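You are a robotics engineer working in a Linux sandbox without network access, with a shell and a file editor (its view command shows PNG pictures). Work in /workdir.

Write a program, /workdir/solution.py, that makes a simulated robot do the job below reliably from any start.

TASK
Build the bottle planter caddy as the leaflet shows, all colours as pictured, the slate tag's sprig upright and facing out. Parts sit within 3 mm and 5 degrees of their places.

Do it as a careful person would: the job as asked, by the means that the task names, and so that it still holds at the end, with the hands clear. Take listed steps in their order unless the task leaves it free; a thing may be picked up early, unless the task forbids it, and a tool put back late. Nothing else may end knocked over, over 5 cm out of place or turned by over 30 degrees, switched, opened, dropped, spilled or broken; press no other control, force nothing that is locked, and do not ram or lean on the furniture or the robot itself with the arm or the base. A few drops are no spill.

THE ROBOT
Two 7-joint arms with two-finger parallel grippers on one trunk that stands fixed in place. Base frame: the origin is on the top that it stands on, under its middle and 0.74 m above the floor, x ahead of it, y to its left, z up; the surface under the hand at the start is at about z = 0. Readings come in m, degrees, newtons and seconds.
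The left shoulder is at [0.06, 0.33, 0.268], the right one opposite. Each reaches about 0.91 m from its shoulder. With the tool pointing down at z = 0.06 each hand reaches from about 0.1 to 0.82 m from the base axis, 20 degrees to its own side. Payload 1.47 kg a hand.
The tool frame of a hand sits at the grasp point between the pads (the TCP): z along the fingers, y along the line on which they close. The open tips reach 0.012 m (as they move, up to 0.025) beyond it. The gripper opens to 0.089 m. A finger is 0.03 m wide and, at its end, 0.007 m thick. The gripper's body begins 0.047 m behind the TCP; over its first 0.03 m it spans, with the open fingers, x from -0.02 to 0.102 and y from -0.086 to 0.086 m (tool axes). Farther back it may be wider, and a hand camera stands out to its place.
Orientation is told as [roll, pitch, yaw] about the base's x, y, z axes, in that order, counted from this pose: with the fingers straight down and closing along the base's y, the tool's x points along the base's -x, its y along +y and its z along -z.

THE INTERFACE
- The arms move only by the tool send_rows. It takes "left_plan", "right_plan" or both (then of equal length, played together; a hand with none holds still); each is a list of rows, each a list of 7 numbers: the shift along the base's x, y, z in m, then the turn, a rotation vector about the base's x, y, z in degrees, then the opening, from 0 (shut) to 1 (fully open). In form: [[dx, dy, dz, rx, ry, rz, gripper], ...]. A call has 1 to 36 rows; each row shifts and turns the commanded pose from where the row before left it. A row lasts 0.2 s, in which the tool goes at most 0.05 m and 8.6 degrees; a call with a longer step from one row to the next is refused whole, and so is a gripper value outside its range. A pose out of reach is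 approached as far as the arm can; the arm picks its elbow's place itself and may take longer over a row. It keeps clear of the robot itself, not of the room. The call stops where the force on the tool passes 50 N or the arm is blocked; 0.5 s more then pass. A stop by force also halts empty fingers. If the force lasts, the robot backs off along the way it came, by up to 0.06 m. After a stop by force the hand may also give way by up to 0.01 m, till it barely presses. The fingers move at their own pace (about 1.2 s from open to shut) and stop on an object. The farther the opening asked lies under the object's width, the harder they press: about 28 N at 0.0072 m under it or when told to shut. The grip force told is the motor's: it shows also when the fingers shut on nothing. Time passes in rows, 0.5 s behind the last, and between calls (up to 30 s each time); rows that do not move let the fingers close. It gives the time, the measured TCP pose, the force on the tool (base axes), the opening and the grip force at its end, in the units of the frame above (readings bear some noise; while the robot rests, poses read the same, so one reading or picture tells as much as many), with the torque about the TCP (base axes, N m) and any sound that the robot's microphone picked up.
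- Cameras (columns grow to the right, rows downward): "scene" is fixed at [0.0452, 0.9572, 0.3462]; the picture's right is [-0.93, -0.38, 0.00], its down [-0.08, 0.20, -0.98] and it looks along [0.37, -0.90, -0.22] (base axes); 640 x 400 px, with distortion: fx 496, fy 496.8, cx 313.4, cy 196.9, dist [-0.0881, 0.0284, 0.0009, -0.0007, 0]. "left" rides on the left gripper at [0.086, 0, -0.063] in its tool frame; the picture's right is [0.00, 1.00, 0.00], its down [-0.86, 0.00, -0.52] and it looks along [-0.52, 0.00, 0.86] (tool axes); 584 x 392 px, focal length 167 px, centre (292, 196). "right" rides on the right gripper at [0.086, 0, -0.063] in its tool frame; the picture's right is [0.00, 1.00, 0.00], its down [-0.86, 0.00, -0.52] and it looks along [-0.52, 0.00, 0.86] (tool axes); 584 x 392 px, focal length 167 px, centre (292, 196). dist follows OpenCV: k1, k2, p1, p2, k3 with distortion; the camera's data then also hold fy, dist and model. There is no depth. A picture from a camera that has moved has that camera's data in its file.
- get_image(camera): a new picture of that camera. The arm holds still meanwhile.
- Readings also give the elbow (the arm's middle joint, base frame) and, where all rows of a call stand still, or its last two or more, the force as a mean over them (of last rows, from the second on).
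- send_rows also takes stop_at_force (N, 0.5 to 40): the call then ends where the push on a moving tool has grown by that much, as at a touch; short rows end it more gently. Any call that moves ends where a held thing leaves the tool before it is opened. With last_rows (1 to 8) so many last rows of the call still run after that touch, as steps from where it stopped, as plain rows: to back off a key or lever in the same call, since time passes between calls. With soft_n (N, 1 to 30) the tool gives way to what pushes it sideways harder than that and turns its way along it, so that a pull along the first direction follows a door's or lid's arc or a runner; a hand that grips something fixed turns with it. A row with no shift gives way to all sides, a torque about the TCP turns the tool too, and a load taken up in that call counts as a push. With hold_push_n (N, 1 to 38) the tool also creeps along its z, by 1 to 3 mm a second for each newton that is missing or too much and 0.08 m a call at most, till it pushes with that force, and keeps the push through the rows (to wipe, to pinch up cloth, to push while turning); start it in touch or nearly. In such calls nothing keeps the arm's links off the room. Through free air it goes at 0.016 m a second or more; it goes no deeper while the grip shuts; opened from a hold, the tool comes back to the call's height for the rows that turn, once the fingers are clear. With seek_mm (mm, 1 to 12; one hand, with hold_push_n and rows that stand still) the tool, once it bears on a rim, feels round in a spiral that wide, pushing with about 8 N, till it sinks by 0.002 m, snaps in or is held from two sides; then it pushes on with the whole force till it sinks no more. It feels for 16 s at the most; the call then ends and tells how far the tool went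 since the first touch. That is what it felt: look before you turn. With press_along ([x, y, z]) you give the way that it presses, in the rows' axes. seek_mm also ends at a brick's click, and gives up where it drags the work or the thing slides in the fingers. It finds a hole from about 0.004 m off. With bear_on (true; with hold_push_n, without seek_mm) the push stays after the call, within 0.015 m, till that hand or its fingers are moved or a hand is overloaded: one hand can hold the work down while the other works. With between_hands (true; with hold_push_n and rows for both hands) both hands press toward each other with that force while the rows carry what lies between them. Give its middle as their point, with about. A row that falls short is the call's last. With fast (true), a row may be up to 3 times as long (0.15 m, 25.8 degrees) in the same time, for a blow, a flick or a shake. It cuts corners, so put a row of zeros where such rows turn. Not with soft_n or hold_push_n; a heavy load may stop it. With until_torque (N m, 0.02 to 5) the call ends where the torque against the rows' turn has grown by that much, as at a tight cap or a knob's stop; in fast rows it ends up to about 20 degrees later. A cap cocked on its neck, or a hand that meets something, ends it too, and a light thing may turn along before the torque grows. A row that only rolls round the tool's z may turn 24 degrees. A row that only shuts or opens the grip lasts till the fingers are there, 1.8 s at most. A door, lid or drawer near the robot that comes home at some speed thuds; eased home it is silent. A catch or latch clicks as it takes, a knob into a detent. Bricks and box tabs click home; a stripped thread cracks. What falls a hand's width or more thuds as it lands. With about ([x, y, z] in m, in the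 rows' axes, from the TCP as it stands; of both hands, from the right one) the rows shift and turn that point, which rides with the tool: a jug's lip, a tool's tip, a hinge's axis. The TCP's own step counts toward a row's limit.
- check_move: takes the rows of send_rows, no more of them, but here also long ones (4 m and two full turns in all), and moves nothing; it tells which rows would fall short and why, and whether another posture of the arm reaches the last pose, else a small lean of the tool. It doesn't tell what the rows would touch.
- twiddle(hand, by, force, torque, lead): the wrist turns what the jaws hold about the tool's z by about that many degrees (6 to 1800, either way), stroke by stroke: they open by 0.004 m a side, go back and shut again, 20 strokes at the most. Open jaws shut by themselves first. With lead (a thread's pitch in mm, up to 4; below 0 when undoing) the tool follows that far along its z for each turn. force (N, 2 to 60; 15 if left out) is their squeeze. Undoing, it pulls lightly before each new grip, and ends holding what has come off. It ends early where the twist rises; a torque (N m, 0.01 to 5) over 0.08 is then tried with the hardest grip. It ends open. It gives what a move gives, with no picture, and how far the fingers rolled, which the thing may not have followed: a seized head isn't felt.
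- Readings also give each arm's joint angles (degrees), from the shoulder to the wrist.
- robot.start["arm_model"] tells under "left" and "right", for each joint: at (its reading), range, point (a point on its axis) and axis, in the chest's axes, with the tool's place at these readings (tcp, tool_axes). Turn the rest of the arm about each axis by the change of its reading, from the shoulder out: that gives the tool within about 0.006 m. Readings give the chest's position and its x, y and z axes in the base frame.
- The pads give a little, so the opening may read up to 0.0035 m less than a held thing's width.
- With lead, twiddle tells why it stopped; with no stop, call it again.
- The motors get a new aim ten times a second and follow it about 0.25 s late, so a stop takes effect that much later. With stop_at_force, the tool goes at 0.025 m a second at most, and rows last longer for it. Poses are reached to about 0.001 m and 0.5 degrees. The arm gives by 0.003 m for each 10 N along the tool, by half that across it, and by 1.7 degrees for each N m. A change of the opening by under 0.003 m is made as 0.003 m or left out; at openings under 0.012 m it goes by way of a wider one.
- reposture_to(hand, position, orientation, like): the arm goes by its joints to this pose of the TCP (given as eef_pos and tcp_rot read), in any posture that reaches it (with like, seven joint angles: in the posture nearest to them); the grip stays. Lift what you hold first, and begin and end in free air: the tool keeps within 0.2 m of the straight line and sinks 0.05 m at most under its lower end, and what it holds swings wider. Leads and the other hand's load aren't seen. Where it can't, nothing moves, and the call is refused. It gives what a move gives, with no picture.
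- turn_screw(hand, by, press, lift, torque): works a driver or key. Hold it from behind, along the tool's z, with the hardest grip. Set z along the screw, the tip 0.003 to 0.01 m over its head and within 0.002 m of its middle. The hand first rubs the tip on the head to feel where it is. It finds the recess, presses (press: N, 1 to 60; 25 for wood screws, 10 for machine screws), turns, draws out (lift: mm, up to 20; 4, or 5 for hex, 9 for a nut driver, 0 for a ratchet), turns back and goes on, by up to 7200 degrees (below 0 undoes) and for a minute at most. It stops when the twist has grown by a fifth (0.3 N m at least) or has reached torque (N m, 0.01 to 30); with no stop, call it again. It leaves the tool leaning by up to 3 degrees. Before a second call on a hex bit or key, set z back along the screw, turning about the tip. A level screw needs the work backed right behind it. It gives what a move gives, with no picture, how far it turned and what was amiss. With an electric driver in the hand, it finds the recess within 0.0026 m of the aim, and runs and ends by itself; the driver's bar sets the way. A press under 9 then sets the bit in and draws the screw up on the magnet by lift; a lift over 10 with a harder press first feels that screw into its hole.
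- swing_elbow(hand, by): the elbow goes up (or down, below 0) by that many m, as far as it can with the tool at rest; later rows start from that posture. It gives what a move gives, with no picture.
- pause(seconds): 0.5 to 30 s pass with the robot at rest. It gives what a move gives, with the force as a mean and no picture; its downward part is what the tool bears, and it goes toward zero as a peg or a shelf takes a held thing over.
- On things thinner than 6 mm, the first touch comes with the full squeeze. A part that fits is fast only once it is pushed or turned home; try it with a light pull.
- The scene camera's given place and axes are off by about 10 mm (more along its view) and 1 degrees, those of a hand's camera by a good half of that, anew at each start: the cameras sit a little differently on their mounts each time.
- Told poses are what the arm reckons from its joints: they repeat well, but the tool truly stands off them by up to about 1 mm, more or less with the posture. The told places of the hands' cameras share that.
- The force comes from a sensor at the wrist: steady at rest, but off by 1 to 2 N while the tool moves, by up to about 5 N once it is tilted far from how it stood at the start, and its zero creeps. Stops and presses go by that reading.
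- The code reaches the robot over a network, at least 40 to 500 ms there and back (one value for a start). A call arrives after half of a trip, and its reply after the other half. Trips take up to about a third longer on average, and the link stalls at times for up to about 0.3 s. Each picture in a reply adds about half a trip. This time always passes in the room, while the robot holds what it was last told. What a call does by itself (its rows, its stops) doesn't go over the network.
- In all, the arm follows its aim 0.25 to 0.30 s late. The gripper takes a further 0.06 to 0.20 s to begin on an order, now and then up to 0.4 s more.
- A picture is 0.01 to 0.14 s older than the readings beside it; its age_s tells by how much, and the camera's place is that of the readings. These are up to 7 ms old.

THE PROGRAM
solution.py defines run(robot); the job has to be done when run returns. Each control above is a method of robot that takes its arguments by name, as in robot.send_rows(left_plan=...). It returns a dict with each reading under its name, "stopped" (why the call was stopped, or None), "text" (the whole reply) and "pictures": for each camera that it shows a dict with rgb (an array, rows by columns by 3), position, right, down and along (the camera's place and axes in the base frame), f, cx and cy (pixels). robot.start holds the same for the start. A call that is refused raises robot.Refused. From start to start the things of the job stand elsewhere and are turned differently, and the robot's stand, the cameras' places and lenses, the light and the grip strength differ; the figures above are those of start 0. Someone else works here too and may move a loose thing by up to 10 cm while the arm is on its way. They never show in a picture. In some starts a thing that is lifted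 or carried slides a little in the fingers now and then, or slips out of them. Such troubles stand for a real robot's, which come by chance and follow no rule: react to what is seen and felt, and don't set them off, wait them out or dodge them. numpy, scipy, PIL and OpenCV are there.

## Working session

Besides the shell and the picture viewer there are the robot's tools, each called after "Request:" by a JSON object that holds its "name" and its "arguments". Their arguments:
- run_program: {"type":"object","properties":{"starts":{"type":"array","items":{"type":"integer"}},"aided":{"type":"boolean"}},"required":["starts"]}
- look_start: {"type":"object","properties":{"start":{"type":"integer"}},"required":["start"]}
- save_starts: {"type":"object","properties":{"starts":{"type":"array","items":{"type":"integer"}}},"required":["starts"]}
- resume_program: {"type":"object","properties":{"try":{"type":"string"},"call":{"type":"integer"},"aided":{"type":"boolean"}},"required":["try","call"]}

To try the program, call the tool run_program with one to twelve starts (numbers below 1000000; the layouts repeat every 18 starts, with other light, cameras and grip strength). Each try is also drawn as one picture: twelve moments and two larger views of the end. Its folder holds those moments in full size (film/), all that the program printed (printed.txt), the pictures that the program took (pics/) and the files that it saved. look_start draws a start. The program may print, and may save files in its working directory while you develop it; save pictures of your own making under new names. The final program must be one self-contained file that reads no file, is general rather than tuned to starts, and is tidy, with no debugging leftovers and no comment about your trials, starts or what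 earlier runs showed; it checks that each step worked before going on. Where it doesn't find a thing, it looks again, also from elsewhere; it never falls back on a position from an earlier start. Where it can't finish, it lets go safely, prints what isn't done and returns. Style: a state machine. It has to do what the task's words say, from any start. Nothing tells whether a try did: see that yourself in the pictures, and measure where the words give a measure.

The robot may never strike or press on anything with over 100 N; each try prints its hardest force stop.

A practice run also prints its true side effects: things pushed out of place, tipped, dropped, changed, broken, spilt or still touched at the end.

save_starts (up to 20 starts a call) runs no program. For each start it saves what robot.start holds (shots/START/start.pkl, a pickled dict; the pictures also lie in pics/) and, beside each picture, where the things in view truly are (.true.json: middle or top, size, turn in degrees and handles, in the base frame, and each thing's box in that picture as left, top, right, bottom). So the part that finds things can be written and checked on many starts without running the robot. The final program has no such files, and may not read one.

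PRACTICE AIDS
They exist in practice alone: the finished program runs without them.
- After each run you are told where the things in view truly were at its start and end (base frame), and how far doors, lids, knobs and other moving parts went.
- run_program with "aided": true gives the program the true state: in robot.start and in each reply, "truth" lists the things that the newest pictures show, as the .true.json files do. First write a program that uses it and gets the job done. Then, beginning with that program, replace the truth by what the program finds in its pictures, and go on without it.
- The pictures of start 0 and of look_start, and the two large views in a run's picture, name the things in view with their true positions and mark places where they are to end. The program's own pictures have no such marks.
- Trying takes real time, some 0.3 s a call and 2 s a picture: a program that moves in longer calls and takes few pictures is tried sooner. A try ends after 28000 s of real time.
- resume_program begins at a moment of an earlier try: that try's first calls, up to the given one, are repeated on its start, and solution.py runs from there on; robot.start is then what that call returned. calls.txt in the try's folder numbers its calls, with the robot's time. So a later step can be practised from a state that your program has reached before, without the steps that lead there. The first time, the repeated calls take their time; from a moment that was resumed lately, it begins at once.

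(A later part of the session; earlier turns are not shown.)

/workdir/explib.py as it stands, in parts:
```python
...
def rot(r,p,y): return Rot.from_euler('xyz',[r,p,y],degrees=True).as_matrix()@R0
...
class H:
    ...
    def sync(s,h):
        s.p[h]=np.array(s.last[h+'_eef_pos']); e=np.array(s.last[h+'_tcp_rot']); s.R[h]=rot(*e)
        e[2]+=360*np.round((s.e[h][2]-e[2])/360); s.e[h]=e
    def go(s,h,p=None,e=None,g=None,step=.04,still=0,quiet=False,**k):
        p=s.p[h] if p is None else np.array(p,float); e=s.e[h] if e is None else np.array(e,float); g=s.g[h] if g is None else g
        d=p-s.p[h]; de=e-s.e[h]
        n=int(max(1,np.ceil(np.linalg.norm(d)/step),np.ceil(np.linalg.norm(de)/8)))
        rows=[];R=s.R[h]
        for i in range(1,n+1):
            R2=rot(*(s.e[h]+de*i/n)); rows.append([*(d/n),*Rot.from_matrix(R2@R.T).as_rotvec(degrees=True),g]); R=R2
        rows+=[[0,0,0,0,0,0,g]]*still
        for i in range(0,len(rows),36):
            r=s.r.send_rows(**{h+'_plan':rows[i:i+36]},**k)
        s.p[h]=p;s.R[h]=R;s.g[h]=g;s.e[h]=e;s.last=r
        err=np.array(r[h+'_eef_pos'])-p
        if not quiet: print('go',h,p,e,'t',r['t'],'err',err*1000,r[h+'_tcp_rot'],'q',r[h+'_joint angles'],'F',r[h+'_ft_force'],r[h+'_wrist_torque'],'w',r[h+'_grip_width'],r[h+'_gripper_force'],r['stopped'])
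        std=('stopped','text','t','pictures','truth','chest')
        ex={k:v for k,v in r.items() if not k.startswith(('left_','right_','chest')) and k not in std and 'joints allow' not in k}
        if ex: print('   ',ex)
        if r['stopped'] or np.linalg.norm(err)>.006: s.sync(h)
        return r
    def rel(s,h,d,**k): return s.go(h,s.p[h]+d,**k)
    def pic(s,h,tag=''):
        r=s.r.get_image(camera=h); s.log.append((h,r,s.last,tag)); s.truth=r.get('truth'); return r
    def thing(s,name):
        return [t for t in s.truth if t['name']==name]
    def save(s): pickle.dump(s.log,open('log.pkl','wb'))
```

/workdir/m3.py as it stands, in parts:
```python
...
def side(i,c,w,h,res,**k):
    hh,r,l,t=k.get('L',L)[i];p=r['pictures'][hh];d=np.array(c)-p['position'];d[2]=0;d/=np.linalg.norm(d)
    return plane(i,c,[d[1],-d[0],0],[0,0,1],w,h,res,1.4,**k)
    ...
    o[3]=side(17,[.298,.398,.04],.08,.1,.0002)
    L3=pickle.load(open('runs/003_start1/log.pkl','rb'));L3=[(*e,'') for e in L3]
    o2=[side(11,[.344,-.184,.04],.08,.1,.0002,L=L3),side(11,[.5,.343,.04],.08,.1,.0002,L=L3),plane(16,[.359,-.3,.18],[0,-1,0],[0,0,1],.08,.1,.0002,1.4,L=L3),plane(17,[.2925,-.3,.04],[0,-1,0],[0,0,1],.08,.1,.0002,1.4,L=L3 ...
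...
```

View /workdir/tmp/a.png

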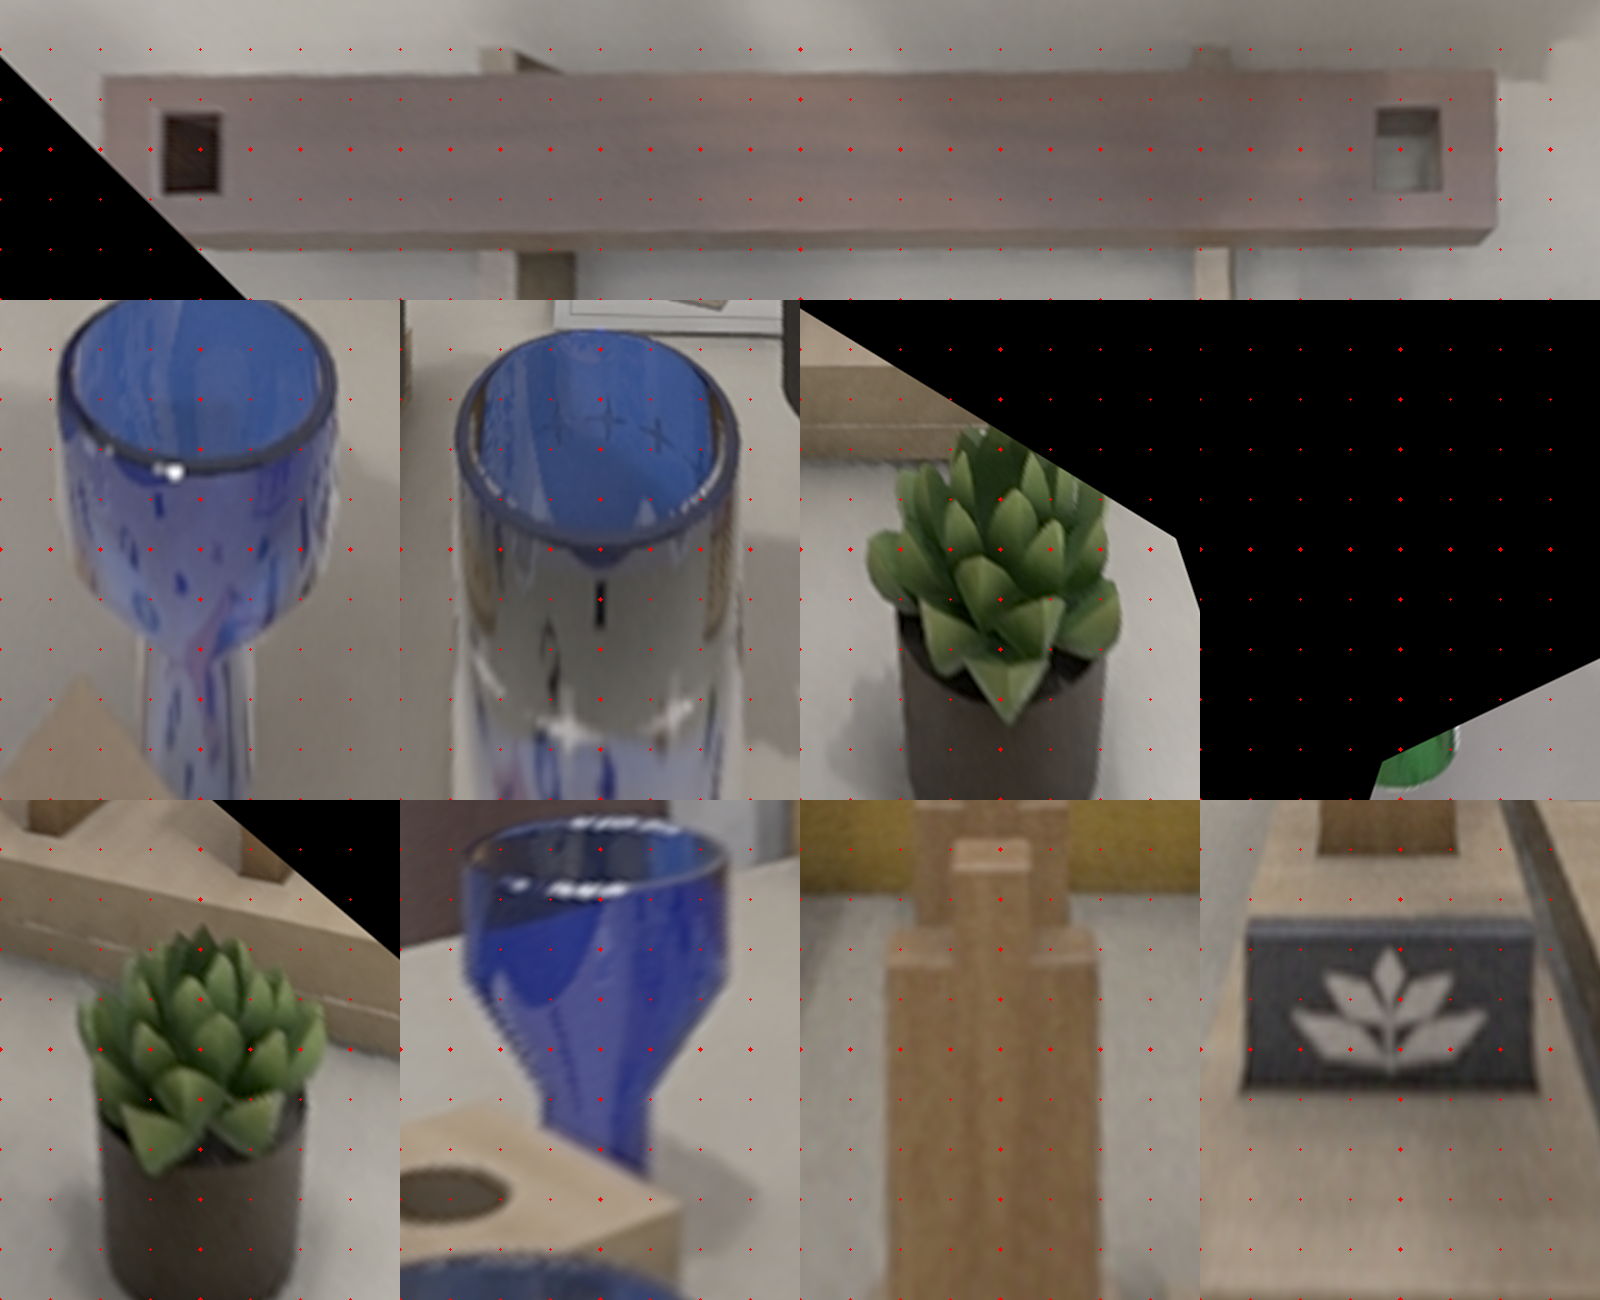

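```bash
cd /workdir
cat > e2.py <<'E'
def insert(a,h,depth,seek,tag,push=10):
    z0=a.p[h][2]
    r=a.rel(h,[0,0,-depth],step=.003,stop_at_force=5)
    went=z0-r[h+'_eef_pos'][2]
    print(tag,'went',went)
    return went
def show(a,*names):
    a.pic('left');t1=a.truth;a.pic('right');t2=a.truth; r=a.r.get_image(camera='scene')
    seen=set()
    for t in t1+t2+r['truth']:
        if any(n in t['name'] for n in names) and str(t['centre']) not in seen: seen.add(str(t['centre'])); print('   TRUE',t['name'],t['centre'],t['yaw'],t['tilt'],t['foot_top_z'])
def run(robot):
    a=H(robot)
    a.go('right',[.30,-.55,.35],[0,0,-30])
    a.go('left',[.40,.33,.30],[0,0,60])
    for yaw in (30,90,180,270,330):
        for lean in (20,0,-15):
            # lean>0: fingers point at the arm's own foot
            w=Rot.from_euler('y',lean,degrees=True).as_rotvec(degrees=True)
            rows=[[0,0,0,0,0,yaw-60,1],[-.1,0,-.23,*w,1]]+[[-.01,0,0,0,0,0,1]]*22
            print(yaw,lean,robot.check_move(left_plan=rows)['text'][:260])
    B=np.array([.2935,.0267]);yaw=np.radians(-91.13);ex=np.array([np.cos(yaw),np.sin(yaw)]);ey=np.array([-ex[1],ex[0]])
    # blue cup
    h='left'
    a.go(h,[.381,.212,.2],[0,0,89])
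    a.go(h,[.381,.212,.065],step=.02); a.pic(h,'cup_pre')
    a.go(h,g=0); a.pic(h,'cup_grip')
    a.go(h,[.381,.212,.2]); a.pic(h,'cup_up')
    P=B+.07*ex+.008*ey
    a.go(h,[*P,.2]); a.go(h,[*(P+[.002,0]),.11],still=2); a.pic(h,'cup_hover'); show(a,'blue bottle cup')
    insert(a,h,.036,0,'cup'); a.pic(h,'cup_touch')
    r=robot.pause(seconds=.6); print(r['text'])
    r=a.go(h,still=10,hold_push_n=8,seek_mm=4); print(r['text']); a.sync(h)
    show(a,'blue bottle cup','caddy'); insert(a,h,.03,0,'cup')
    a.go(h,g=.8); a.rel(h,[0,0,.1]); a.pic(h,'cup_done'); show(a,'blue bottle cup','caddy')
    # neck
    a.go(h,[.5,.343,.22],[0,0,89],g=1); a.go(h,[.5,.343,.083],step=.02); a.pic(h,'neck_pre')
    a.go(h,g=0); a.pic(h,'neck_grip'); a.go(h,[.5,.343,.22]); a.pic(h,'neck_up')
    a.go(h,[*P,.22]); a.go(h,[*P,.18],still=2); a.pic(h,'neck_hover'); show(a,'blue bottle neck')
    a.go(h,[*P,.13],step=.01); insert(a,h,.03,0,'neck'); show(a,'blue bottle')
    a.go(h,g=.8); a.rel(h,[0,0,.1]); a.pic(h,'neck_done'); show(a,'blue bottle','caddy')
    # succulent, by the leaves
    a.go(h,[.179,-.139,.22],[0,0,89],g=1); a.go(h,[.179,-.139,.060],step=.02); a.pic(h,'succ_pre')
    a.go(h,g=0); a.pic(h,'succ_grip'); a.go(h,[.179,-.139,.22]); a.pic(h,'succ_up'); show(a,'yellow')
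    a.go(h,[*P,.22]); a.go(h,[*P,.19],still=2); a.pic(h,'succ_hover'); show(a,'yellow')
    a.go(h,[*P,.16],step=.01); insert(a,h,.04,0,'succ'); show(a,'yellow','blue bottle')
    a.go(h,g=.8); a.rel(h,[0,0,.1]); a.pic(h,'succ_done'); show(a,'yellow','blue bottle','caddy')
    # base mass
    W=B-.035*ex+.008*ey
    a.go(h,[*W,.25],[0,0,179],g=.4)
    a.save()
E
cat explib.py e2.py > solution.py
```

```text
(no output)
```

Request:
{"name": "run_program", "arguments": {"starts": [1], "aided": true}}

```text
start 1: the program ran to its end; ended at 97 s after 96 calls; force stops 0; side effects: none; picture: runs/005_start1/film.png
truly, at the start (base frame, m): caddy base middle [0.294, 0.026, 0.017], turned -91.0 degrees; green bottle cup middle [0.092, 0.148, 0.035], turned 61.0 degrees; green bottle neck middle [0.298, 0.398, 0.04], turned -25.0 degrees; green succulent middle [0.344, -0.184, 0.031], turned 89.0 degrees; amber bottle cup middle [0.187, 0.106, 0.035], turned 171.0 degrees; amber bottle neck middle [0.201, 0.338, 0.04], turned 23.0 degrees; purple succulent middle [0.151, -0.018, 0.031], turned 43.0 degrees; blue bottle cup middle [0.381, 0.212, 0.035], turned -85.0 degrees; blue bottle neck middle [0.5, 0.343, 0.04], turned -155.0 degrees; yellow succulent middle [0.179, -0.139, 0.031], turned -78.0 degrees; end board middle [0.365, -0.3, 0.115], turned 0.0 degrees; end board middle [0.435, -0.3, 0.115], turned 0.0 degrees; handle bar middle [0.412, -0.026, 0.019], turned -93.0 degrees; engraved slate tag middle [0.295, -0.3, 0.037], turned -90.0 degrees; planter leaflet middle [0.614, 0.016, 0.133], turned -93.0 degrees; red lantern pane middle [0.442, -0.408, 0.071], turned -90.0 degrees
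truly, at the end (base frame, m): caddy base middle [0.3, 0.03, 0.017], turned -89.0 degrees; green bottle cup middle [0.092, 0.148, 0.035], turned 61.0 degrees; green bottle neck middle [0.298, 0.398, 0.04], turned -25.0 degrees; green succulent middle [0.344, -0.184, 0.031], turned 89.0 degrees; amber bottle cup middle [0.187, 0.106, 0.035], turned 171.0 degrees; amber bottle neck middle [0.201, 0.338, 0.04], turned 23.0 degrees; purple succulent middle [0.151, -0.018, 0.031], turned 43.0 degrees; blue bottle cup middle [0.317, 0.245, 0.035], turned -79.0 degrees; blue bottle neck middle [0.299, -0.043, 0.054], turned -155.0 degrees; yellow succulent middle [0.299, -0.044, 0.094], turned -78.0 degrees; end board middle [0.365, -0.3, 0.115], turned 0.0 degrees; end board middle [0.435, -0.3, 0.115], turned 0.0 degrees; handle bar middle [0.412, -0.026, 0.019], turned -93.0 degrees; engraved slate tag middle [0.295, -0.3, 0.037], turned -90.0 degrees; handle rest middle [0.412, -0.026, 0.006], turned -93.0 degrees; amber lantern pane middle [0.292, -0.408, 0.071], turned -90.0 degrees
] q [52.0, 3.3, 24.2, 114.9, -1.4, 62.1, -14.0] F [0.0, -0.1, -0.2] [0.01, 0.0, 0.0] w 0.0509 27.2 None
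   TRUE yellow succulent [0.178, -0.139, 0.191] -78.0 0 [0.16, 0.222]
go left [ 0.3001 -0.0434  0.22  ] [ 0.  0. 89.] t 84.1 err [-0.018   1.2442 -0.4   ] [0.1, 0.1, 89.2] q [42.0, -4.6, 14.8, 123.4, 1.5, 61.0, -34.9] F [0.0, 0.0, -0.2] [0.01, -0.01, 0.0] w 0.0509 27.4 None
go left [ 0.3001 -0.0434  0.19  ] [ 0.  0. 89.] t 85.3 err [-0.318   1.3442 -0.2   ] [0.1, 0.1, 89.2] q [41.9, -2.7, 15.1, 126.5, 1.0, 56.1, -34.4] F [-0.1, -0.2, -0.4] [0.03, -0.02, 0.0] w 0.0509 27.7 None
   TRUE yellow succulent [0.299, -0.043, 0.161] -78.0 0 [0.13, 0.192]
go left [ 0.3001 -0.0434  0.16  ] [ 0.  0. 89.] t 87.0 err [-0.418   0.3442 -0.9   ] [0.1, 0.0, 89.2] q [41.9, 0.0, 15.4, 128.9, 0.1, 51.1, -33.7] F [0.0, -0.1, -0.2] [0.01, -0.01, 0.0] w 0.0509 28.0 None
go left [ 0.3001 -0.0434  0.12  ] [ 0.  0. 89.] t 90.5 err [-0.118   0.0442  2.4   ] [0.1, 0.1, 89.2] q [41.8, 3.8, 15.5, 131.4, -1.3, 45.0, -32.6] F [-0.4, -0.1, 0.6] [0.09, -0.03, -0.01] w 0.0509 27.9 stopped in row 14 (left hand): the force on the tool changed by as much as was asked; the commanded pose now lies on the row's line, as far along as the tool got
    {'stopped in row 14 (left hand)': "the force on the tool changed by as much as was asked; the commanded pose now lies on the row's line, as far along as the tool got"}
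succ went 0.03760000000000001
   TRUE blue bottle cup [0.317, 0.245, 0.035] -79.0 0 [0.0, 0.07]
   TRUE blue bottle neck [0.299, -0.044, 0.054] -155.0 1 [0.014, 0.094]
   TRUE yellow succulent [0.3, -0.044, 0.094] -78.0 0 [0.063, 0.125]
go left [ 0.3    -0.0434  0.1224] [ 0.1  0.1 89.2] t 92.1 err [0. 0. 0.] [0.1, 0.1, 89.2] q [41.8, 3.8, 15.5, 131.4, -1.3, 45.0, -32.6] F [-0.1, -0.4, -0.1] [0.07, -0.02, 0.0] w 0.071 0.1 None
go left [ 0.3    -0.0434  0.2224] [ 0.1  0.1 89.2] t 93.5 err [0.3 0.9 0.6] [0.1, 0.1, 89.2] q [41.1, -4.8, 15.6, 122.9, 1.6, 61.6, -34.9] F [-0.1, -0.1, -0.2] [0.02, -0.01, 0.0] w 0.071 0.1 None
   TRUE caddy base [0.3, 0.03, 0.017] -89.0 0 [0.0, 0.034]
   TRUE blue bottle cup [0.317, 0.245, 0.035] -79.0 0 [0.0, 0.07]
   TRUE blue bottle neck [0.299, -0.043, 0.054] -155.0 0 [0.014, 0.094]
   TRUE yellow succulent [0.299, -0.044, 0.094] -78.0 2 [0.062, 0.126]
go left [0.3022 0.0615 0.25  ] [  0.   0. 179.] t 97.1 err [ 0.5113 -0.0354  0.    ] [0.2, 0.0, 179.0] q [28.2, -23.0, 17.2, 134.8, 7.4, 67.3, 40.3] F [-0.3, 0.2, 0.2] [-0.01, -0.06, -0.01] w 0.0352 0.0 None
```

```bash
cd /workdir; sed -e 's/ q \[[^]]*\]//' runs/005_start1/printed.txt | cut -c1-290 | head -48
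```

```text
go right [ 0.3  -0.55  0.35] [  0.   0. -30.] t 3.2 err [0.4 0.  0.2] [-0.1, 0.0, -30.0] F [0.0, 0.2, -0.2] [-0.03, 0.0, 0.0] w 0.089 0.1 None
go left [0.4  0.33 0.3 ] [ 0.  0. 60.] t 5.5 err [-0.3 -0.1 -0.3] [-0.3, 0.2, 59.9] F [0.1, 0.2, -0.2] [-0.03, 0.02, 0.0] w 0.089 0.2 None
30 20 left hand would fall short: row 15, 16, 17, 18, 19, 20, 21, 22, 23, 24 (row 15: the arm would meet the robot's body; short by 0.01 m and 0.0 degrees; no clear posture reaches the last pose from here)
30 0 left hand would fall short: row 11, 12, 13, 14, 15, 16, 17, 18, 19, 20, 21, 22, 23, 24 (row 11: joint 2, 4 at its end (1 is at the shoulder); short by 0.01 m and 0.0 degrees; no clear posture reaches the last pose from here)
30 -15 left hand would fall short: row 3, 4, 5, 6, 7, 8, 9, 10, 11, 12, 13, 14, 15, 16, 17, 18, 19, 20, 21, 22, 23, 24 (row 3: joint 4 at its end (1 is at the shoulder); short by 0.01 m and 0.0 degrees; no clear posture reaches the last pose from here)
90 20 left hand would fall short: row 13, 14, 15, 16, 17, 18, 19, 20, 21, 22, 23, 24 (row 13: the arm would meet the robot's body; short by 0.011 m and 0.0 degrees; no clear posture reaches the last pose from here)
90 0 left hand would fall short: row 11, 12, 13, 14, 15, 16, 17, 18, 19, 20, 21, 22, 23, 24 (row 11: joint 2, 4 at its end (1 is at the shoulder); short by 0.01 m and 0.0 degrees; no clear posture reaches the last pose from here)
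90 -15 left hand would fall short: row 3, 4, 5, 6, 7, 8, 9, 10, 11, 12, 13, 14, 15, 16, 17, 18, 19, 20, 21, 22, 23, 24 (row 3: joint 4 at its end (1 is at the shoulder); short by 0.01 m and 0.0 degrees; no clear posture reaches the last pose from here)
180 20 left hand would fall short: row 17, 18, 19, 20, 21, 22, 23, 24 (row 17: the arm would meet the robot's body; short by 0.008 m and 0.0 degrees; no clear posture reaches the last pose from here)
180 0 left hand would fall short: row 11, 12, 13, 14, 15, 16, 17, 18, 19, 20, 21, 22, 23, 24 (row 11: joint 2, 4 at its end (1 is at the shoulder); short by 0.01 m and 0.0 degrees; no clear posture reaches the last pose from here)
180 -15 left hand would fall short: row 3, 4, 5, 6, 7, 8, 9, 10, 11, 12, 13, 14, 15, 16, 17, 18, 19, 20, 21, 22, 23, 24 (row 3: joint 4 at its end (1 is at the shoulder); short by 0.01 m and 0.0 degrees; no clear posture reaches the last pose from here)
270 20 left hand would fall short: row 13, 14, 15, 16, 17, 18, 19, 20, 21, 22, 23, 24 (row 13: the arm would meet the robot's body; short by 0.011 m and 0.0 degrees; no clear posture reaches the last pose from here)
270 0 left hand would fall short: row 11, 12, 13, 14, 15, 16, 17, 18, 19, 20, 21, 22, 23, 24 (row 11: joint 2, 4 at its end (1 is at the shoulder); short by 0.01 m and 0.0 degrees; no clear posture reaches the last pose from here)
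270 -15 left hand would fall short: row 3, 4, 5, 6, 7, 8, 9, 10, 11, 12, 13, 14, 15, 16, 17, 18, 19, 20, 21, 22, 23, 24 (row 3: joint 4 at its end (1 is at the shoulder); short by 0.01 m and 0.0 degrees; no clear posture reaches the last pose from here)
330 20 left hand would fall short: row 14, 15, 16, 17, 18, 19, 20, 21, 22, 23, 24 (row 14: the arm would meet the robot's body; short by 0.005 m and 0.0 degrees; no clear posture reaches the last pose from here)
330 0 left hand would fall short: row 7, 8, 9, 10, 11, 12, 13, 14, 15, 16, 17, 18, 19, 20, 21, 22, 23, 24 (row 7: the arm would meet the robot's body; short by 0.006 m and 0.0 degrees; no clear posture reaches the last pose from here)
330 -15 left hand would fall short: row 2, 3, 4, 5, 6, 7, 8, 9, 10, 11, 12, 13, 14, 15, 16, 17, 18, 19, 20, 21, 22, 23, 24 (row 2: the arm would meet the robot's body; short by 0.026 m and 2.0 degrees; no clear posture reaches the last pose from here)
go left [0.381 0.212 0.2  ] [ 0.  0. 89.] t 8.0 err [ 0.3 -0.1  0.2] [0.1, -0.1, 89.0] F [0.0, -0.3, 0.1] [0.03, 0.0, 0.0] w 0.089 0.2 None
go left [0.381 0.212 0.065] [ 0.  0. 89.] t 10.1 err [ 3.  -4.   8.5] [0.6, 0.2, 89.0] F [0.0, -5.0, 14.6] [0.14, 0.49, 0.12] w 0.0867 0.1 None
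go left [0.384  0.208  0.0735] [ 0.6  0.2 89. ] t 15.8 err [-3.   3.8 -8. ] [0.0, 0.1, 88.9] F [0.3, -0.3, 1.3] [0.01, 0.01, -0.01] w 0.0288 19.5 None
go left [0.381 0.212 0.2  ] [ 0.   0.1 88.9] t 17.3 err [ 0.1  0.2 -0.8] [0.0, 0.1, 88.9] F [0.2, -0.2, 0.1] [0.03, 0.02, 0.0] w 0.0288 19.5 None
go left [ 0.3001 -0.0434  0.2   ] [ 0.   0.1 88.9] t 20.3 err [0.482  0.5442 0.3   ] [0.0, 0.1, 88.9] F [-0.1, -0.1, 0.0] [0.01, -0.01, 0.0] w 0.0288 19.2 None
go left [ 0.3021 -0.0434  0.11  ] [ 0.   0.1 88.9] t 22.7 err [-0.518   0.1442 -0.4   ] [0.0, 0.1, 88.9] F [0.0, 0.0, -0.3] [0.0, 0.01, 0.0] w 0.0288 19.4 None
   TRUE blue bottle cup [0.317, 0.245, 0.035] -79.0 0 [0.0, 0.07]
go left [ 0.3021 -0.0434  0.074 ] [ 0.   0.1 88.9] t 26.2 err [-0.518   0.0442 -0.5   ] [0.0, 0.1, 88.9] F [-0.2, -0.1, -0.3] [0.0, -0.03, 0.0] w 0.0288 19.5 None
cup went 0.036500000000000005
t: 27.6
left_eef_pos: [0.3016, -0.0434, 0.0736]
left_tcp_rot: [0.0, 0.1, 88.9]
left_ft_force: [-0.2, -0.1, -0.1]
left_mean force: [-0.14, -0.08, -0.18]
left_wrist_torque: [0.0, -0.04, 0.0]
left_grip_width: 0.0288
left_gripper_force: 19.5
left_joint angles: [46.3, 9.9, 10.8, 133.4, -3.0, 36.8, -31.8]
left_elbow: [0.1231, 0.2499, 0.5481]
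right_eef_pos: [0.3004, -0.5501, 0.3502]
right_tcp_rot: [0.0, 0.0, -30.0]
right_ft_force: [-0.2, 0.2, -0.2]
right_mean force: [-0.15, 0.16, -0.18]
right_wrist_torque: [-0.02, -0.03, 0.0]
right_grip_width: 0.089
right_gripper_force: 0.1
right_joint angles: [43.3, -61.2, -45.4, 120.1, -40.8, 106.9, -146.8]
right_elbow: [-0.088, -0.5211, 0.4409]
chest position: [0.0001, 0.0001, 0.2679]
chest axes: [[1.0, 0.0, 0.0], [0.0, 1.0, 0.0], [0.0, 0.0, 1.0]]
go left [ 0.3021 -0.0434  0.074 ] [ 0.   0.1 88.9] t 43.0 err [ -3.418    9.3442 -34.9   ] [-0.1, 0.2, 90.8] F [-5.0, -2.3, 10.0] [0.11, -0.04, 0.04] w 0.0288 20.2 None
```

```bash
cd /workdir; sed -e 's/ q \[[^]]*\]//' runs/005_start1/printed.txt | cut -c1-330 | grep -v "^right\|^chest\|^left_" | sed -n 29,64p; cat > showlog.py <<'E'
import pickle,cv2,numpy as np,sys
L=pickle.load(open(sys.argv[1]+'/log.pkl','rb'))
cols=int(sys.argv[2]);sc=float(sys.argv[3]);want=sys.argv[4:]
ims=[]
for i,(h,r,l,t) in enumerate(L):
    if t and (not want or any(w in t for w in want)):
        im=cv2.resize(r['pictures'][h]['rgb'][::-1,::-1,::-1].copy(),None,fx=sc,fy=sc,interpolation=cv2.INTER_CUBIC if sc>1 else cv2.INTER_AREA)
        cv2.putText(im,f'{i} {t}',(5,im.shape[0]-8),0,.6,(0,255,255),2);ims.append(im)
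while len(ims)%cols: ims.append(ims[0]*0)
cv2.imwrite('tmp/a.png',np.vstack([np.hstack(ims[i:i+cols]) for i in range(0,len(ims),cols)]))
E
python3 showlog.py runs/005_start1 4 .8
```

```text
    {'the left tool went since the first touch': [-0.0031, 0.0091, 0.0001]}
t: 43.0
left joints allow a turn about the tool's z of: [180.0, -250.0]
the left tool went since the first touch: [-0.0031, 0.0091, 0.0001]
   TRUE caddy base [0.294, 0.026, 0.017] -91.0 0 [0.0, 0.034]
   TRUE blue bottle cup [0.317, 0.245, 0.035] -79.0 0 [0.0, 0.07]
go left [ 0.2987 -0.0341  0.0091] [-0.1  0.2 90.8] t 44.4 err [-0.4  0.1 30. ] [-0.3, 0.1, 90.8] F [-1.1, 0.4, 1.9] [0.07, -0.05, 0.01] w 0.0288 19.7 stopped in row 3 (left hand): the force on the tool changed by as much as was asked; the commanded pose now lies on the row's line, as far along as the tool got
    {'stopped in row 3 (left hand)': "the force on the tool changed by as much as was asked; the commanded pose now lies on the row's line, as far along as the tool got"}
cup went 0.0
go left [ 0.2983 -0.034   0.0391] [-0.3  0.1 90.8] t 50.1 err [-3.  -1.8  0.7] [0.2, 0.2, 90.3] F [-5.8, -2.6, 2.5] [0.05, 0.15, -0.08] w 0.0723 0.0 None
go left [ 0.2983 -0.034   0.1391] [-0.3  0.1 90.8] t 51.3 err [ 0.3  0.4 -0.5] [-0.1, 0.3, 90.8] F [0.1, -0.2, -0.7] [0.03, 0.02, -0.01] w 0.0701 0.1 None
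   TRUE caddy base [0.3, 0.03, 0.017] -89.0 0 [0.0, 0.034]
   TRUE blue bottle cup [0.317, 0.245, 0.035] -79.0 0 [0.0, 0.07]
go left [0.5   0.343 0.22 ] [ 0.  0. 89.] t 54.6 err [0.4 0.3 0.1] [0.2, 0.2, 89.1] F [0.0, -0.1, -0.2] [0.01, 0.0, 0.0] w 0.089 0.1 None
go left [0.5   0.343 0.083] [ 0.  0. 89.] t 56.6 err [ 0.1  0.7 -0.1] [0.2, 0.1, 89.2] F [0.0, -0.2, -0.1] [0.04, 0.0, -0.01] w 0.089 0.1 None
go left [0.5   0.343 0.083] [ 0.  0. 89.] t 58.9 err [0.  0.6 0.1] [0.1, 0.1, 89.2] F [0.0, -0.1, 0.3] [0.02, 0.02, -0.01] w 0.0541 27.4 None
go left [0.5   0.343 0.22 ] [ 0.  0. 89.] t 60.4 err [-0.7  0.7 -0.6] [0.2, 0.1, 89.2] F [-0.2, -0.2, -1.0] [0.04, -0.04, -0.01] w 0.0541 26.9 None
go left [ 0.3001 -0.0434  0.22  ] [ 0.  0. 89.] t 64.1 err [-0.018   1.1442 -0.3   ] [0.1, 0.1, 89.2] F [0.0, -0.3, -0.8] [0.06, 0.0, -0.01] w 0.0541 27.0 None
go left [ 0.3001 -0.0434  0.18  ] [ 0.  0. 89.] t 66.4 err [-0.318   0.2442 -0.2   ] [0.1, 0.1, 89.2] F [0.0, -0.1, -0.9] [0.01, 0.01, -0.01] w 0.0541 27.3 None
   TRUE blue bottle neck [0.299, -0.044, 0.137] -155.0 0 [0.097, 0.177]
   TRUE blue bottle neck [0.299, -0.043, 0.137] -155.0 0 [0.097, 0.177]
go left [ 0.3001 -0.0434  0.13  ] [ 0.  0. 89.] t 68.5 err [-0.618   0.6442 -0.9   ] [0.1, 0.1, 89.2] F [-0.1, -0.1, -0.8] [0.01, -0.03, -0.01] w 0.0541 27.2 None
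go left [ 0.3001 -0.0434  0.1   ] [ 0.  0. 89.] t 71.1 err [-0.318   0.5442 -0.5   ] [0.1, 0.1, 89.2] F [0.0, -0.1, -0.7] [0.01, 0.0, -0.01] w 0.0541 27.3 None
neck went 0.0305
   TRUE blue bottle cup [0.317, 0.245, 0.035] -79.0 0 [0.0, 0.07]
   TRUE blue bottle neck [0.299, -0.043, 0.056] -155.0 0 [0.016, 0.096]
   TRUE blue bottle neck [0.299, -0.043, 0.057] -155.0 0 [0.017, 0.097]
go left [ 0.3001 -0.0434  0.1   ] [ 0.  0. 89.] t 72.7 err [-0.218   0.4442 -0.1   ] [0.1, 0.1, 89.2] F [-0.1, -0.1, 0.0] [0.01, -0.01, -0.01] w 0.071 0.1 None
go left [ 0.3001 -0.0434  0.2   ] [ 0.  0. 89.] t 73.9 err [-1.018   0.7442 -0.7   ] [0.1, 0.2, 89.2] F [-0.3, -0.2, -0.2] [0.05, -0.03, -0.01] w 0.0707 0.1 None
   TRUE caddy base [0.3, 0.03, 0.017] -89.0 0 [0.0, 0.034]
   TRUE blue bottle cup [0.317, 0.245, 0.035] -79.0 0 [0.0, 0.07]
   TRUE blue bottle neck [0.299, -0.043, 0.054] -155.0 0 [0.014, 0.094]
go left [ 0.179 -0.139  0.22 ] [ 0.  0. 89.] t 75.9 err [-0.6  0.6 -0.8] [0.0, -0.1, 89.2] F [0.0, -0.3, -0.2] [0.04, 0.01, -0.01] w 0.089 0.0 None
go left [ 0.179 -0.139  0.06 ] [ 0.  0. 89.] t 78.2 err [ 0.   0.3 -0.2] [0.1, 0.1, 89.2] F [0.0, -0.4, 0.0] [0.06, -0.01, -0.01] w 0.089 0.0 None
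go left [ 0.179 -0.139  0.06 ] [ 0.  0. 89.] t 80.5 err [-0.5  0.1 -0.5] [0.1, 0.1, 89.2] F [0.0, -0.1, 0.0] [0.03, 0.01, -0.02] w 0.0509 27.4 None
go left [ 0.179 -0.139  0.22 ] [ 0.  0. 89.] t 82.2 err [-0.6  0.9 -0.7] [0.1, 0.0, 89.2] F [0.0, -0.1, -0.2] [0.01, 0.0, 0.0] w 0.0509 27.2 None
```

View /workdir/tmp/a.png

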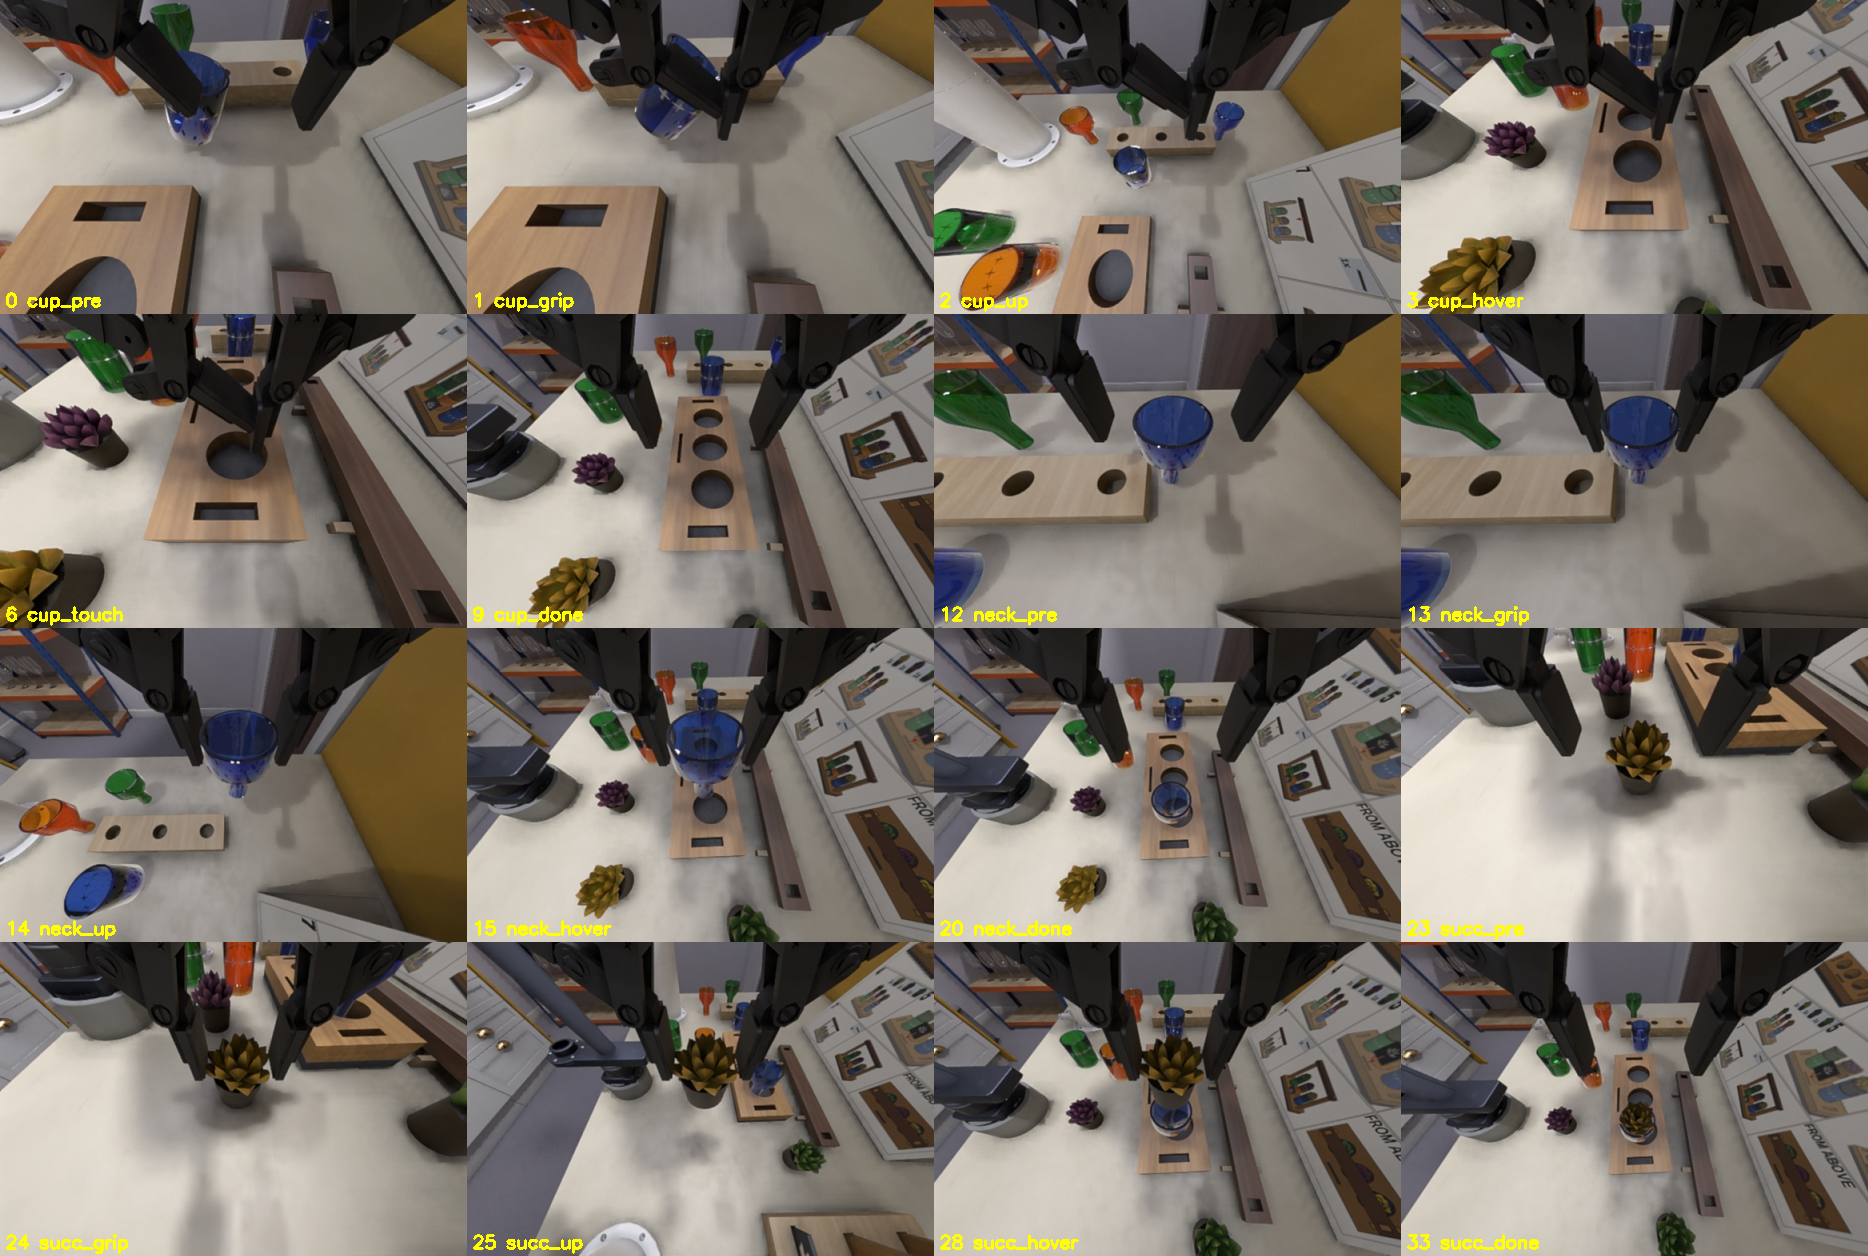

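```bash
cd /workdir
cat > e3.py <<'E'
def tool(a,h):
    p=a.r.get_image(camera=h)['pictures'][h]
    Rc=np.array([p['right'],p['down'],p['along']]).T
    R=Rc@a.M[h][0].T
    return p['position']-R@a.M[h][1],R
def pecks(a,h,P,z,lever,offs,name,first=False,depth=.007):
    out=[]
    for o in offs:
        a.go(h,[P[0]+o[0],P[1]+o[1],z+.006],quiet=True)
        a.go(h,[P[0]+o[0],P[1]+o[1],z+.0015],quiet=True)
        p,R=tool(a,h); foot=p+R@lever
        r=a.go(h,[P[0]+o[0],P[1]+o[1],z-depth],step=.001,stop_at_force=4,quiet=True)
        ok=r['stopped'] is None
        out.append((*(foot[:2]-P)*1000,(r[h+'_eef_pos'][2]-z)*1000,ok,*r[h+'_ft_force']))
        if ok and first: break
        a.go(h,[a.p[h][0],a.p[h][1],z+.006],quiet=True)
    print(name);print(np.array(out).round(2))
    return o,ok
SP=sorted([(i*.0005,j*.0005) for i in range(-4,5) for j in range(-4,5)],key=lambda o:np.hypot(*o))
def run(robot):
    a=H(robot); a.M={}
    for h in('left','right'):
        p=robot.start['pictures'][h];R=rot(*robot.start[h+'_tcp_rot'])
        a.M[h]=(R.T@np.array([p['right'],p['down'],p['along']]).T,R.T@(p['position']-robot.start[h+'_eef_pos']))
    a.go('left',[.25,.68,.35],[0,0,120])
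    B=np.array([.2935,.0267]);yaw=np.radians(-91.13);ex=np.array([np.cos(yaw),np.sin(yaw)]);ey=np.array([-ex[1],ex[0]])
    h='right'
    for k,(x,s) in enumerate(((.365,1),(.435,-1))):
        a.go(h,[x,-.3,.30],[0,0,-90],g=.4,still=2); a.pic(h,'board_look'); print(a.thing('end board'))
        a.go(h,[x,-.3,.186],step=.02); a.go(h,g=0); a.pic(h,'board_grip')
        a.go(h,[x,-.3,.22],step=.005); a.go(h,[x,-.3,.36])
        P=B+s*.122*ex
        a.go(h,[*P,.36],[0,0,-181.13]); a.go(h,[*P,.218],step=.02,still=2); a.pic(h,'board_hover')
        z=.186+.022; lever=np.array([0,0,.174])
        o,ok=pecks(a,h,P,z,lever,SP[:40],'find',True)
        if k==0 and ok:
            a.rel(h,[0,0,.012]); 
            pecks(a,h,P,z,lever,[(o[0]+d,o[1]) for d in np.arange(-.0025,.0026,.0005)]+[(o[0],o[1]+d) for d in np.arange(-.0025,.0026,.0005)],'window')
            o,ok=pecks(a,h,P,z,lever,[(o[0]+u,o[1]+v) for u,v in SP[:40]],'again',True)
        a.rel(h,[0,0,-.02],step=.002,stop_at_force=8)
        a.go(h,g=.4); a.rel(h,[0,0,.1]); a.pic(h,'board_done'); print(a.thing('end board'),a.thing('caddy base'))
    a.go(h,[.412,-.056,.30],[0,0,-93],g=.6,still=2); a.pic(h,'handle_look'); print(a.thing('handle bar'))
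    a.go(h,[.412+.035*np.cos(np.radians(-93)),-.026+.035*np.sin(np.radians(-93)),.036],[0,0,-273],step=.02) if 0 else None
    a.save()
E
sed -i "s/        if ex: print('   ',ex)/        if ex and not quiet and not r['stopped']: print('   ',ex)/; s/r\[h+'_gripper_force'\],r\['stopped'\])/r[h+'_gripper_force'],(r['stopped'] or '')[:40])/; s/,'q',r\[h+'_joint angles'\]//" explib.py
cat explib.py e3.py > solution.py
```

```text
(no output)
```

Request:
{"name": "run_program", "arguments": {"starts": [1], "aided": true}}

```text
start 1: the program ran to its end; ended at 173 s after 159 calls; force stops 0; side effects: none; picture: runs/006_start1/film.png
truly, at the start (base frame, m): caddy base middle [0.294, 0.026, 0.017], turned -91.0 degrees; green bottle cup middle [0.092, 0.148, 0.035], turned 61.0 degrees; green bottle neck middle [0.298, 0.398, 0.04], turned -25.0 degrees; green succulent middle [0.344, -0.184, 0.031], turned 89.0 degrees; amber bottle cup middle [0.187, 0.106, 0.035], turned 171.0 degrees; amber bottle neck middle [0.201, 0.338, 0.04], turned 23.0 degrees; purple succulent middle [0.151, -0.018, 0.031], turned 43.0 degrees; blue bottle cup middle [0.381, 0.212, 0.035], turned -85.0 degrees; blue bottle neck middle [0.5, 0.343, 0.04], turned -155.0 degrees; yellow succulent middle [0.179, -0.139, 0.031], turned -78.0 degrees; end board middle [0.365, -0.3, 0.115], turned 0.0 degrees; end board middle [0.435, -0.3, 0.115], turned 0.0 degrees; handle bar middle [0.412, -0.026, 0.019], turned -93.0 degrees; engraved slate tag middle [0.295, -0.3, 0.037], turned -90.0 degrees; planter leaflet middle [0.614, 0.016, 0.133], turned -93.0 degrees; red lantern pane middle [0.442, -0.408, 0.071], turned -90.0 degrees
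truly, at the end (base frame, m): caddy base middle [0.294, 0.026, 0.017], turned -91.0 degrees; green bottle cup middle [0.092, 0.148, 0.035], turned 61.0 degrees; green bottle neck middle [0.298, 0.398, 0.04], turned -25.0 degrees; green succulent middle [0.344, -0.184, 0.031], turned 89.0 degrees; amber bottle cup middle [0.187, 0.106, 0.035], turned 171.0 degrees; amber bottle neck middle [0.201, 0.338, 0.04], turned 23.0 degrees; purple succulent middle [0.151, -0.018, 0.031], turned 43.0 degrees; blue bottle cup middle [0.381, 0.212, 0.035], turned -85.0 degrees; blue bottle neck middle [0.5, 0.343, 0.04], turned -155.0 degrees; yellow succulent middle [0.179, -0.139, 0.031], turned -78.0 degrees; end board middle [0.291, -0.096, 0.117], turned -91.0 degrees; end board middle [0.296, 0.148, 0.117], turned -91.0 degrees; handle bar middle [0.412, -0.026, 0.019], turned -93.0 degrees; engraved slate tag middle [0.295, -0.3, 0.037], turned -90.0 degrees; handle rest middle [0.412, -0.026, 0.006], turned -93.0 degrees; planter leaflet middle [0.614, 0.016, 0.133], turned -93.0 degrees
rd', 'centre': [0.291, -0.096, 0.117], 'size': [0.012, 0.044, 0.205], 'yaw': -91.0, 'tilt': 0, 'foot_top_z': [0.014, 0.219]}, {'name': 'end board', 'centre': [0.435, -0.3, 0.115], 'size': [0.012, 0.044, 0.205], 'yaw': 0.0, 'tilt': 0, 'foot_top_z': [0.012, 0.217]}]
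go right [ 0.435 -0.3    0.186] [  0.   0. -90.] t 146.7 err [ 0.1 -0.6 -0.2] [-0.1, -0.1, -90.1] F [-0.4, -0.3, -0.2] [0.05, -0.05, 0.02] w 0.0352 0.1 
go right [ 0.435 -0.3    0.186] [  0.   0. -90.] t 148.2 err [ 0.2 -0.6 -0.2] [0.0, -0.1, -90.1] F [-0.2, -0.4, -0.2] [0.06, -0.11, 0.01] w 0.0122 27.8 
go right [ 0.435 -0.3    0.22 ] [  0.   0. -90.] t 150.3 err [0.1 0.  0.8] [0.0, -0.1, -90.1] F [0.2, -0.1, -0.8] [0.03, 0.03, 0.01] w 0.0122 28.2 
go right [ 0.435 -0.3    0.36 ] [  0.   0. -90.] t 151.7 err [ 0.1  0.1 -0.5] [-0.1, -0.1, -90.1] F [-0.3, 0.3, -1.1] [-0.03, -0.05, 0.01] w 0.0122 28.0 
go right [0.2959 0.1487 0.36  ] [   0.      0.   -181.13] t 155.6 err [ 0.194  -0.2763  0.3   ] [-0.2, -0.2, 179.0] F [0.2, -0.1, -0.7] [0.01, 0.03, 0.01] w 0.0122 27.9 
go right [0.2959 0.1487 0.218 ] [   0.      0.   -181.13] t 159.0 err [0.994  0.4237 0.1   ] [-0.2, -0.2, 179.0] F [0.2, -0.2, -0.9] [0.04, 0.02, 0.01] w 0.0122 28.1 
find
[[ 0.16 -0.49 -6.6   1.   -0.9   0.7  -0.4 ]]
go right [0.2959 0.1487 0.181 ] [   0.      0.   -181.13] t 166.1 err [-0.106   0.7237  6.9   ] [0.0, -0.2, 179.0] F [-0.7, 0.6, 0.4] [0.04, 0.11, 0.0] w 0.0122 28.0 stopped in row 10 (right hand): the forc
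go right [0.2958 0.1494 0.1879] [   0.    -0.2 -181. ] t 167.6 err [ 0.6 -0.8  0. ] [0.0, -0.2, 179.0] F [-0.2, 0.0, 0.1] [0.0, -0.03, 0.02] w 0.0352 0.0 
go right [0.2958 0.1494 0.2879] [   0.    -0.2 -181. ] t 168.8 err [ 0.6 -1.3 -0.5] [0.0, -0.2, 179.0] F [-0.3, -0.1, -0.2] [0.0, -0.04, 0.02] w 0.0352 0.0 
[{'name': 'end board', 'centre': [0.291, -0.096, 0.117], 'size': [0.012, 0.044, 0.205], 'yaw': -91.0, 'tilt': 0, 'foot_top_z': [0.014, 0.219]}, {'name': 'end board', 'centre': [0.296, 0.148, 0.117], 'size': [0.012, 0.044, 0.205], 'yaw': -91.0, 'tilt': 0, 'foot_top_z': [0.014, 0.219]}] [{'name': 'caddy base', 'centre': [0.294, 0.026, 0.017], 'size': [0.28, 0.104, 0.034], 'yaw': -91.0, 'tilt': 0, 'foot_top_z': [0.0, 0.034]}]
go right [ 0.412 -0.056  0.3  ] [  0.   0. -93.] t 172.4 err [ 0.9 -0.4 -0.1] [0.0, 0.2, -93.3] F [-0.1, 0.0, 0.0] [0.01, -0.01, 0.01] w 0.0531 0.1 
[{'name': 'handle bar', 'centre': [0.412, -0.026, 0.019], 'size': [0.28, 0.032, 0.014], 'yaw': -93.0, 'tilt': 0, 'foot_top_z': [0.012, 0.026]}]
```

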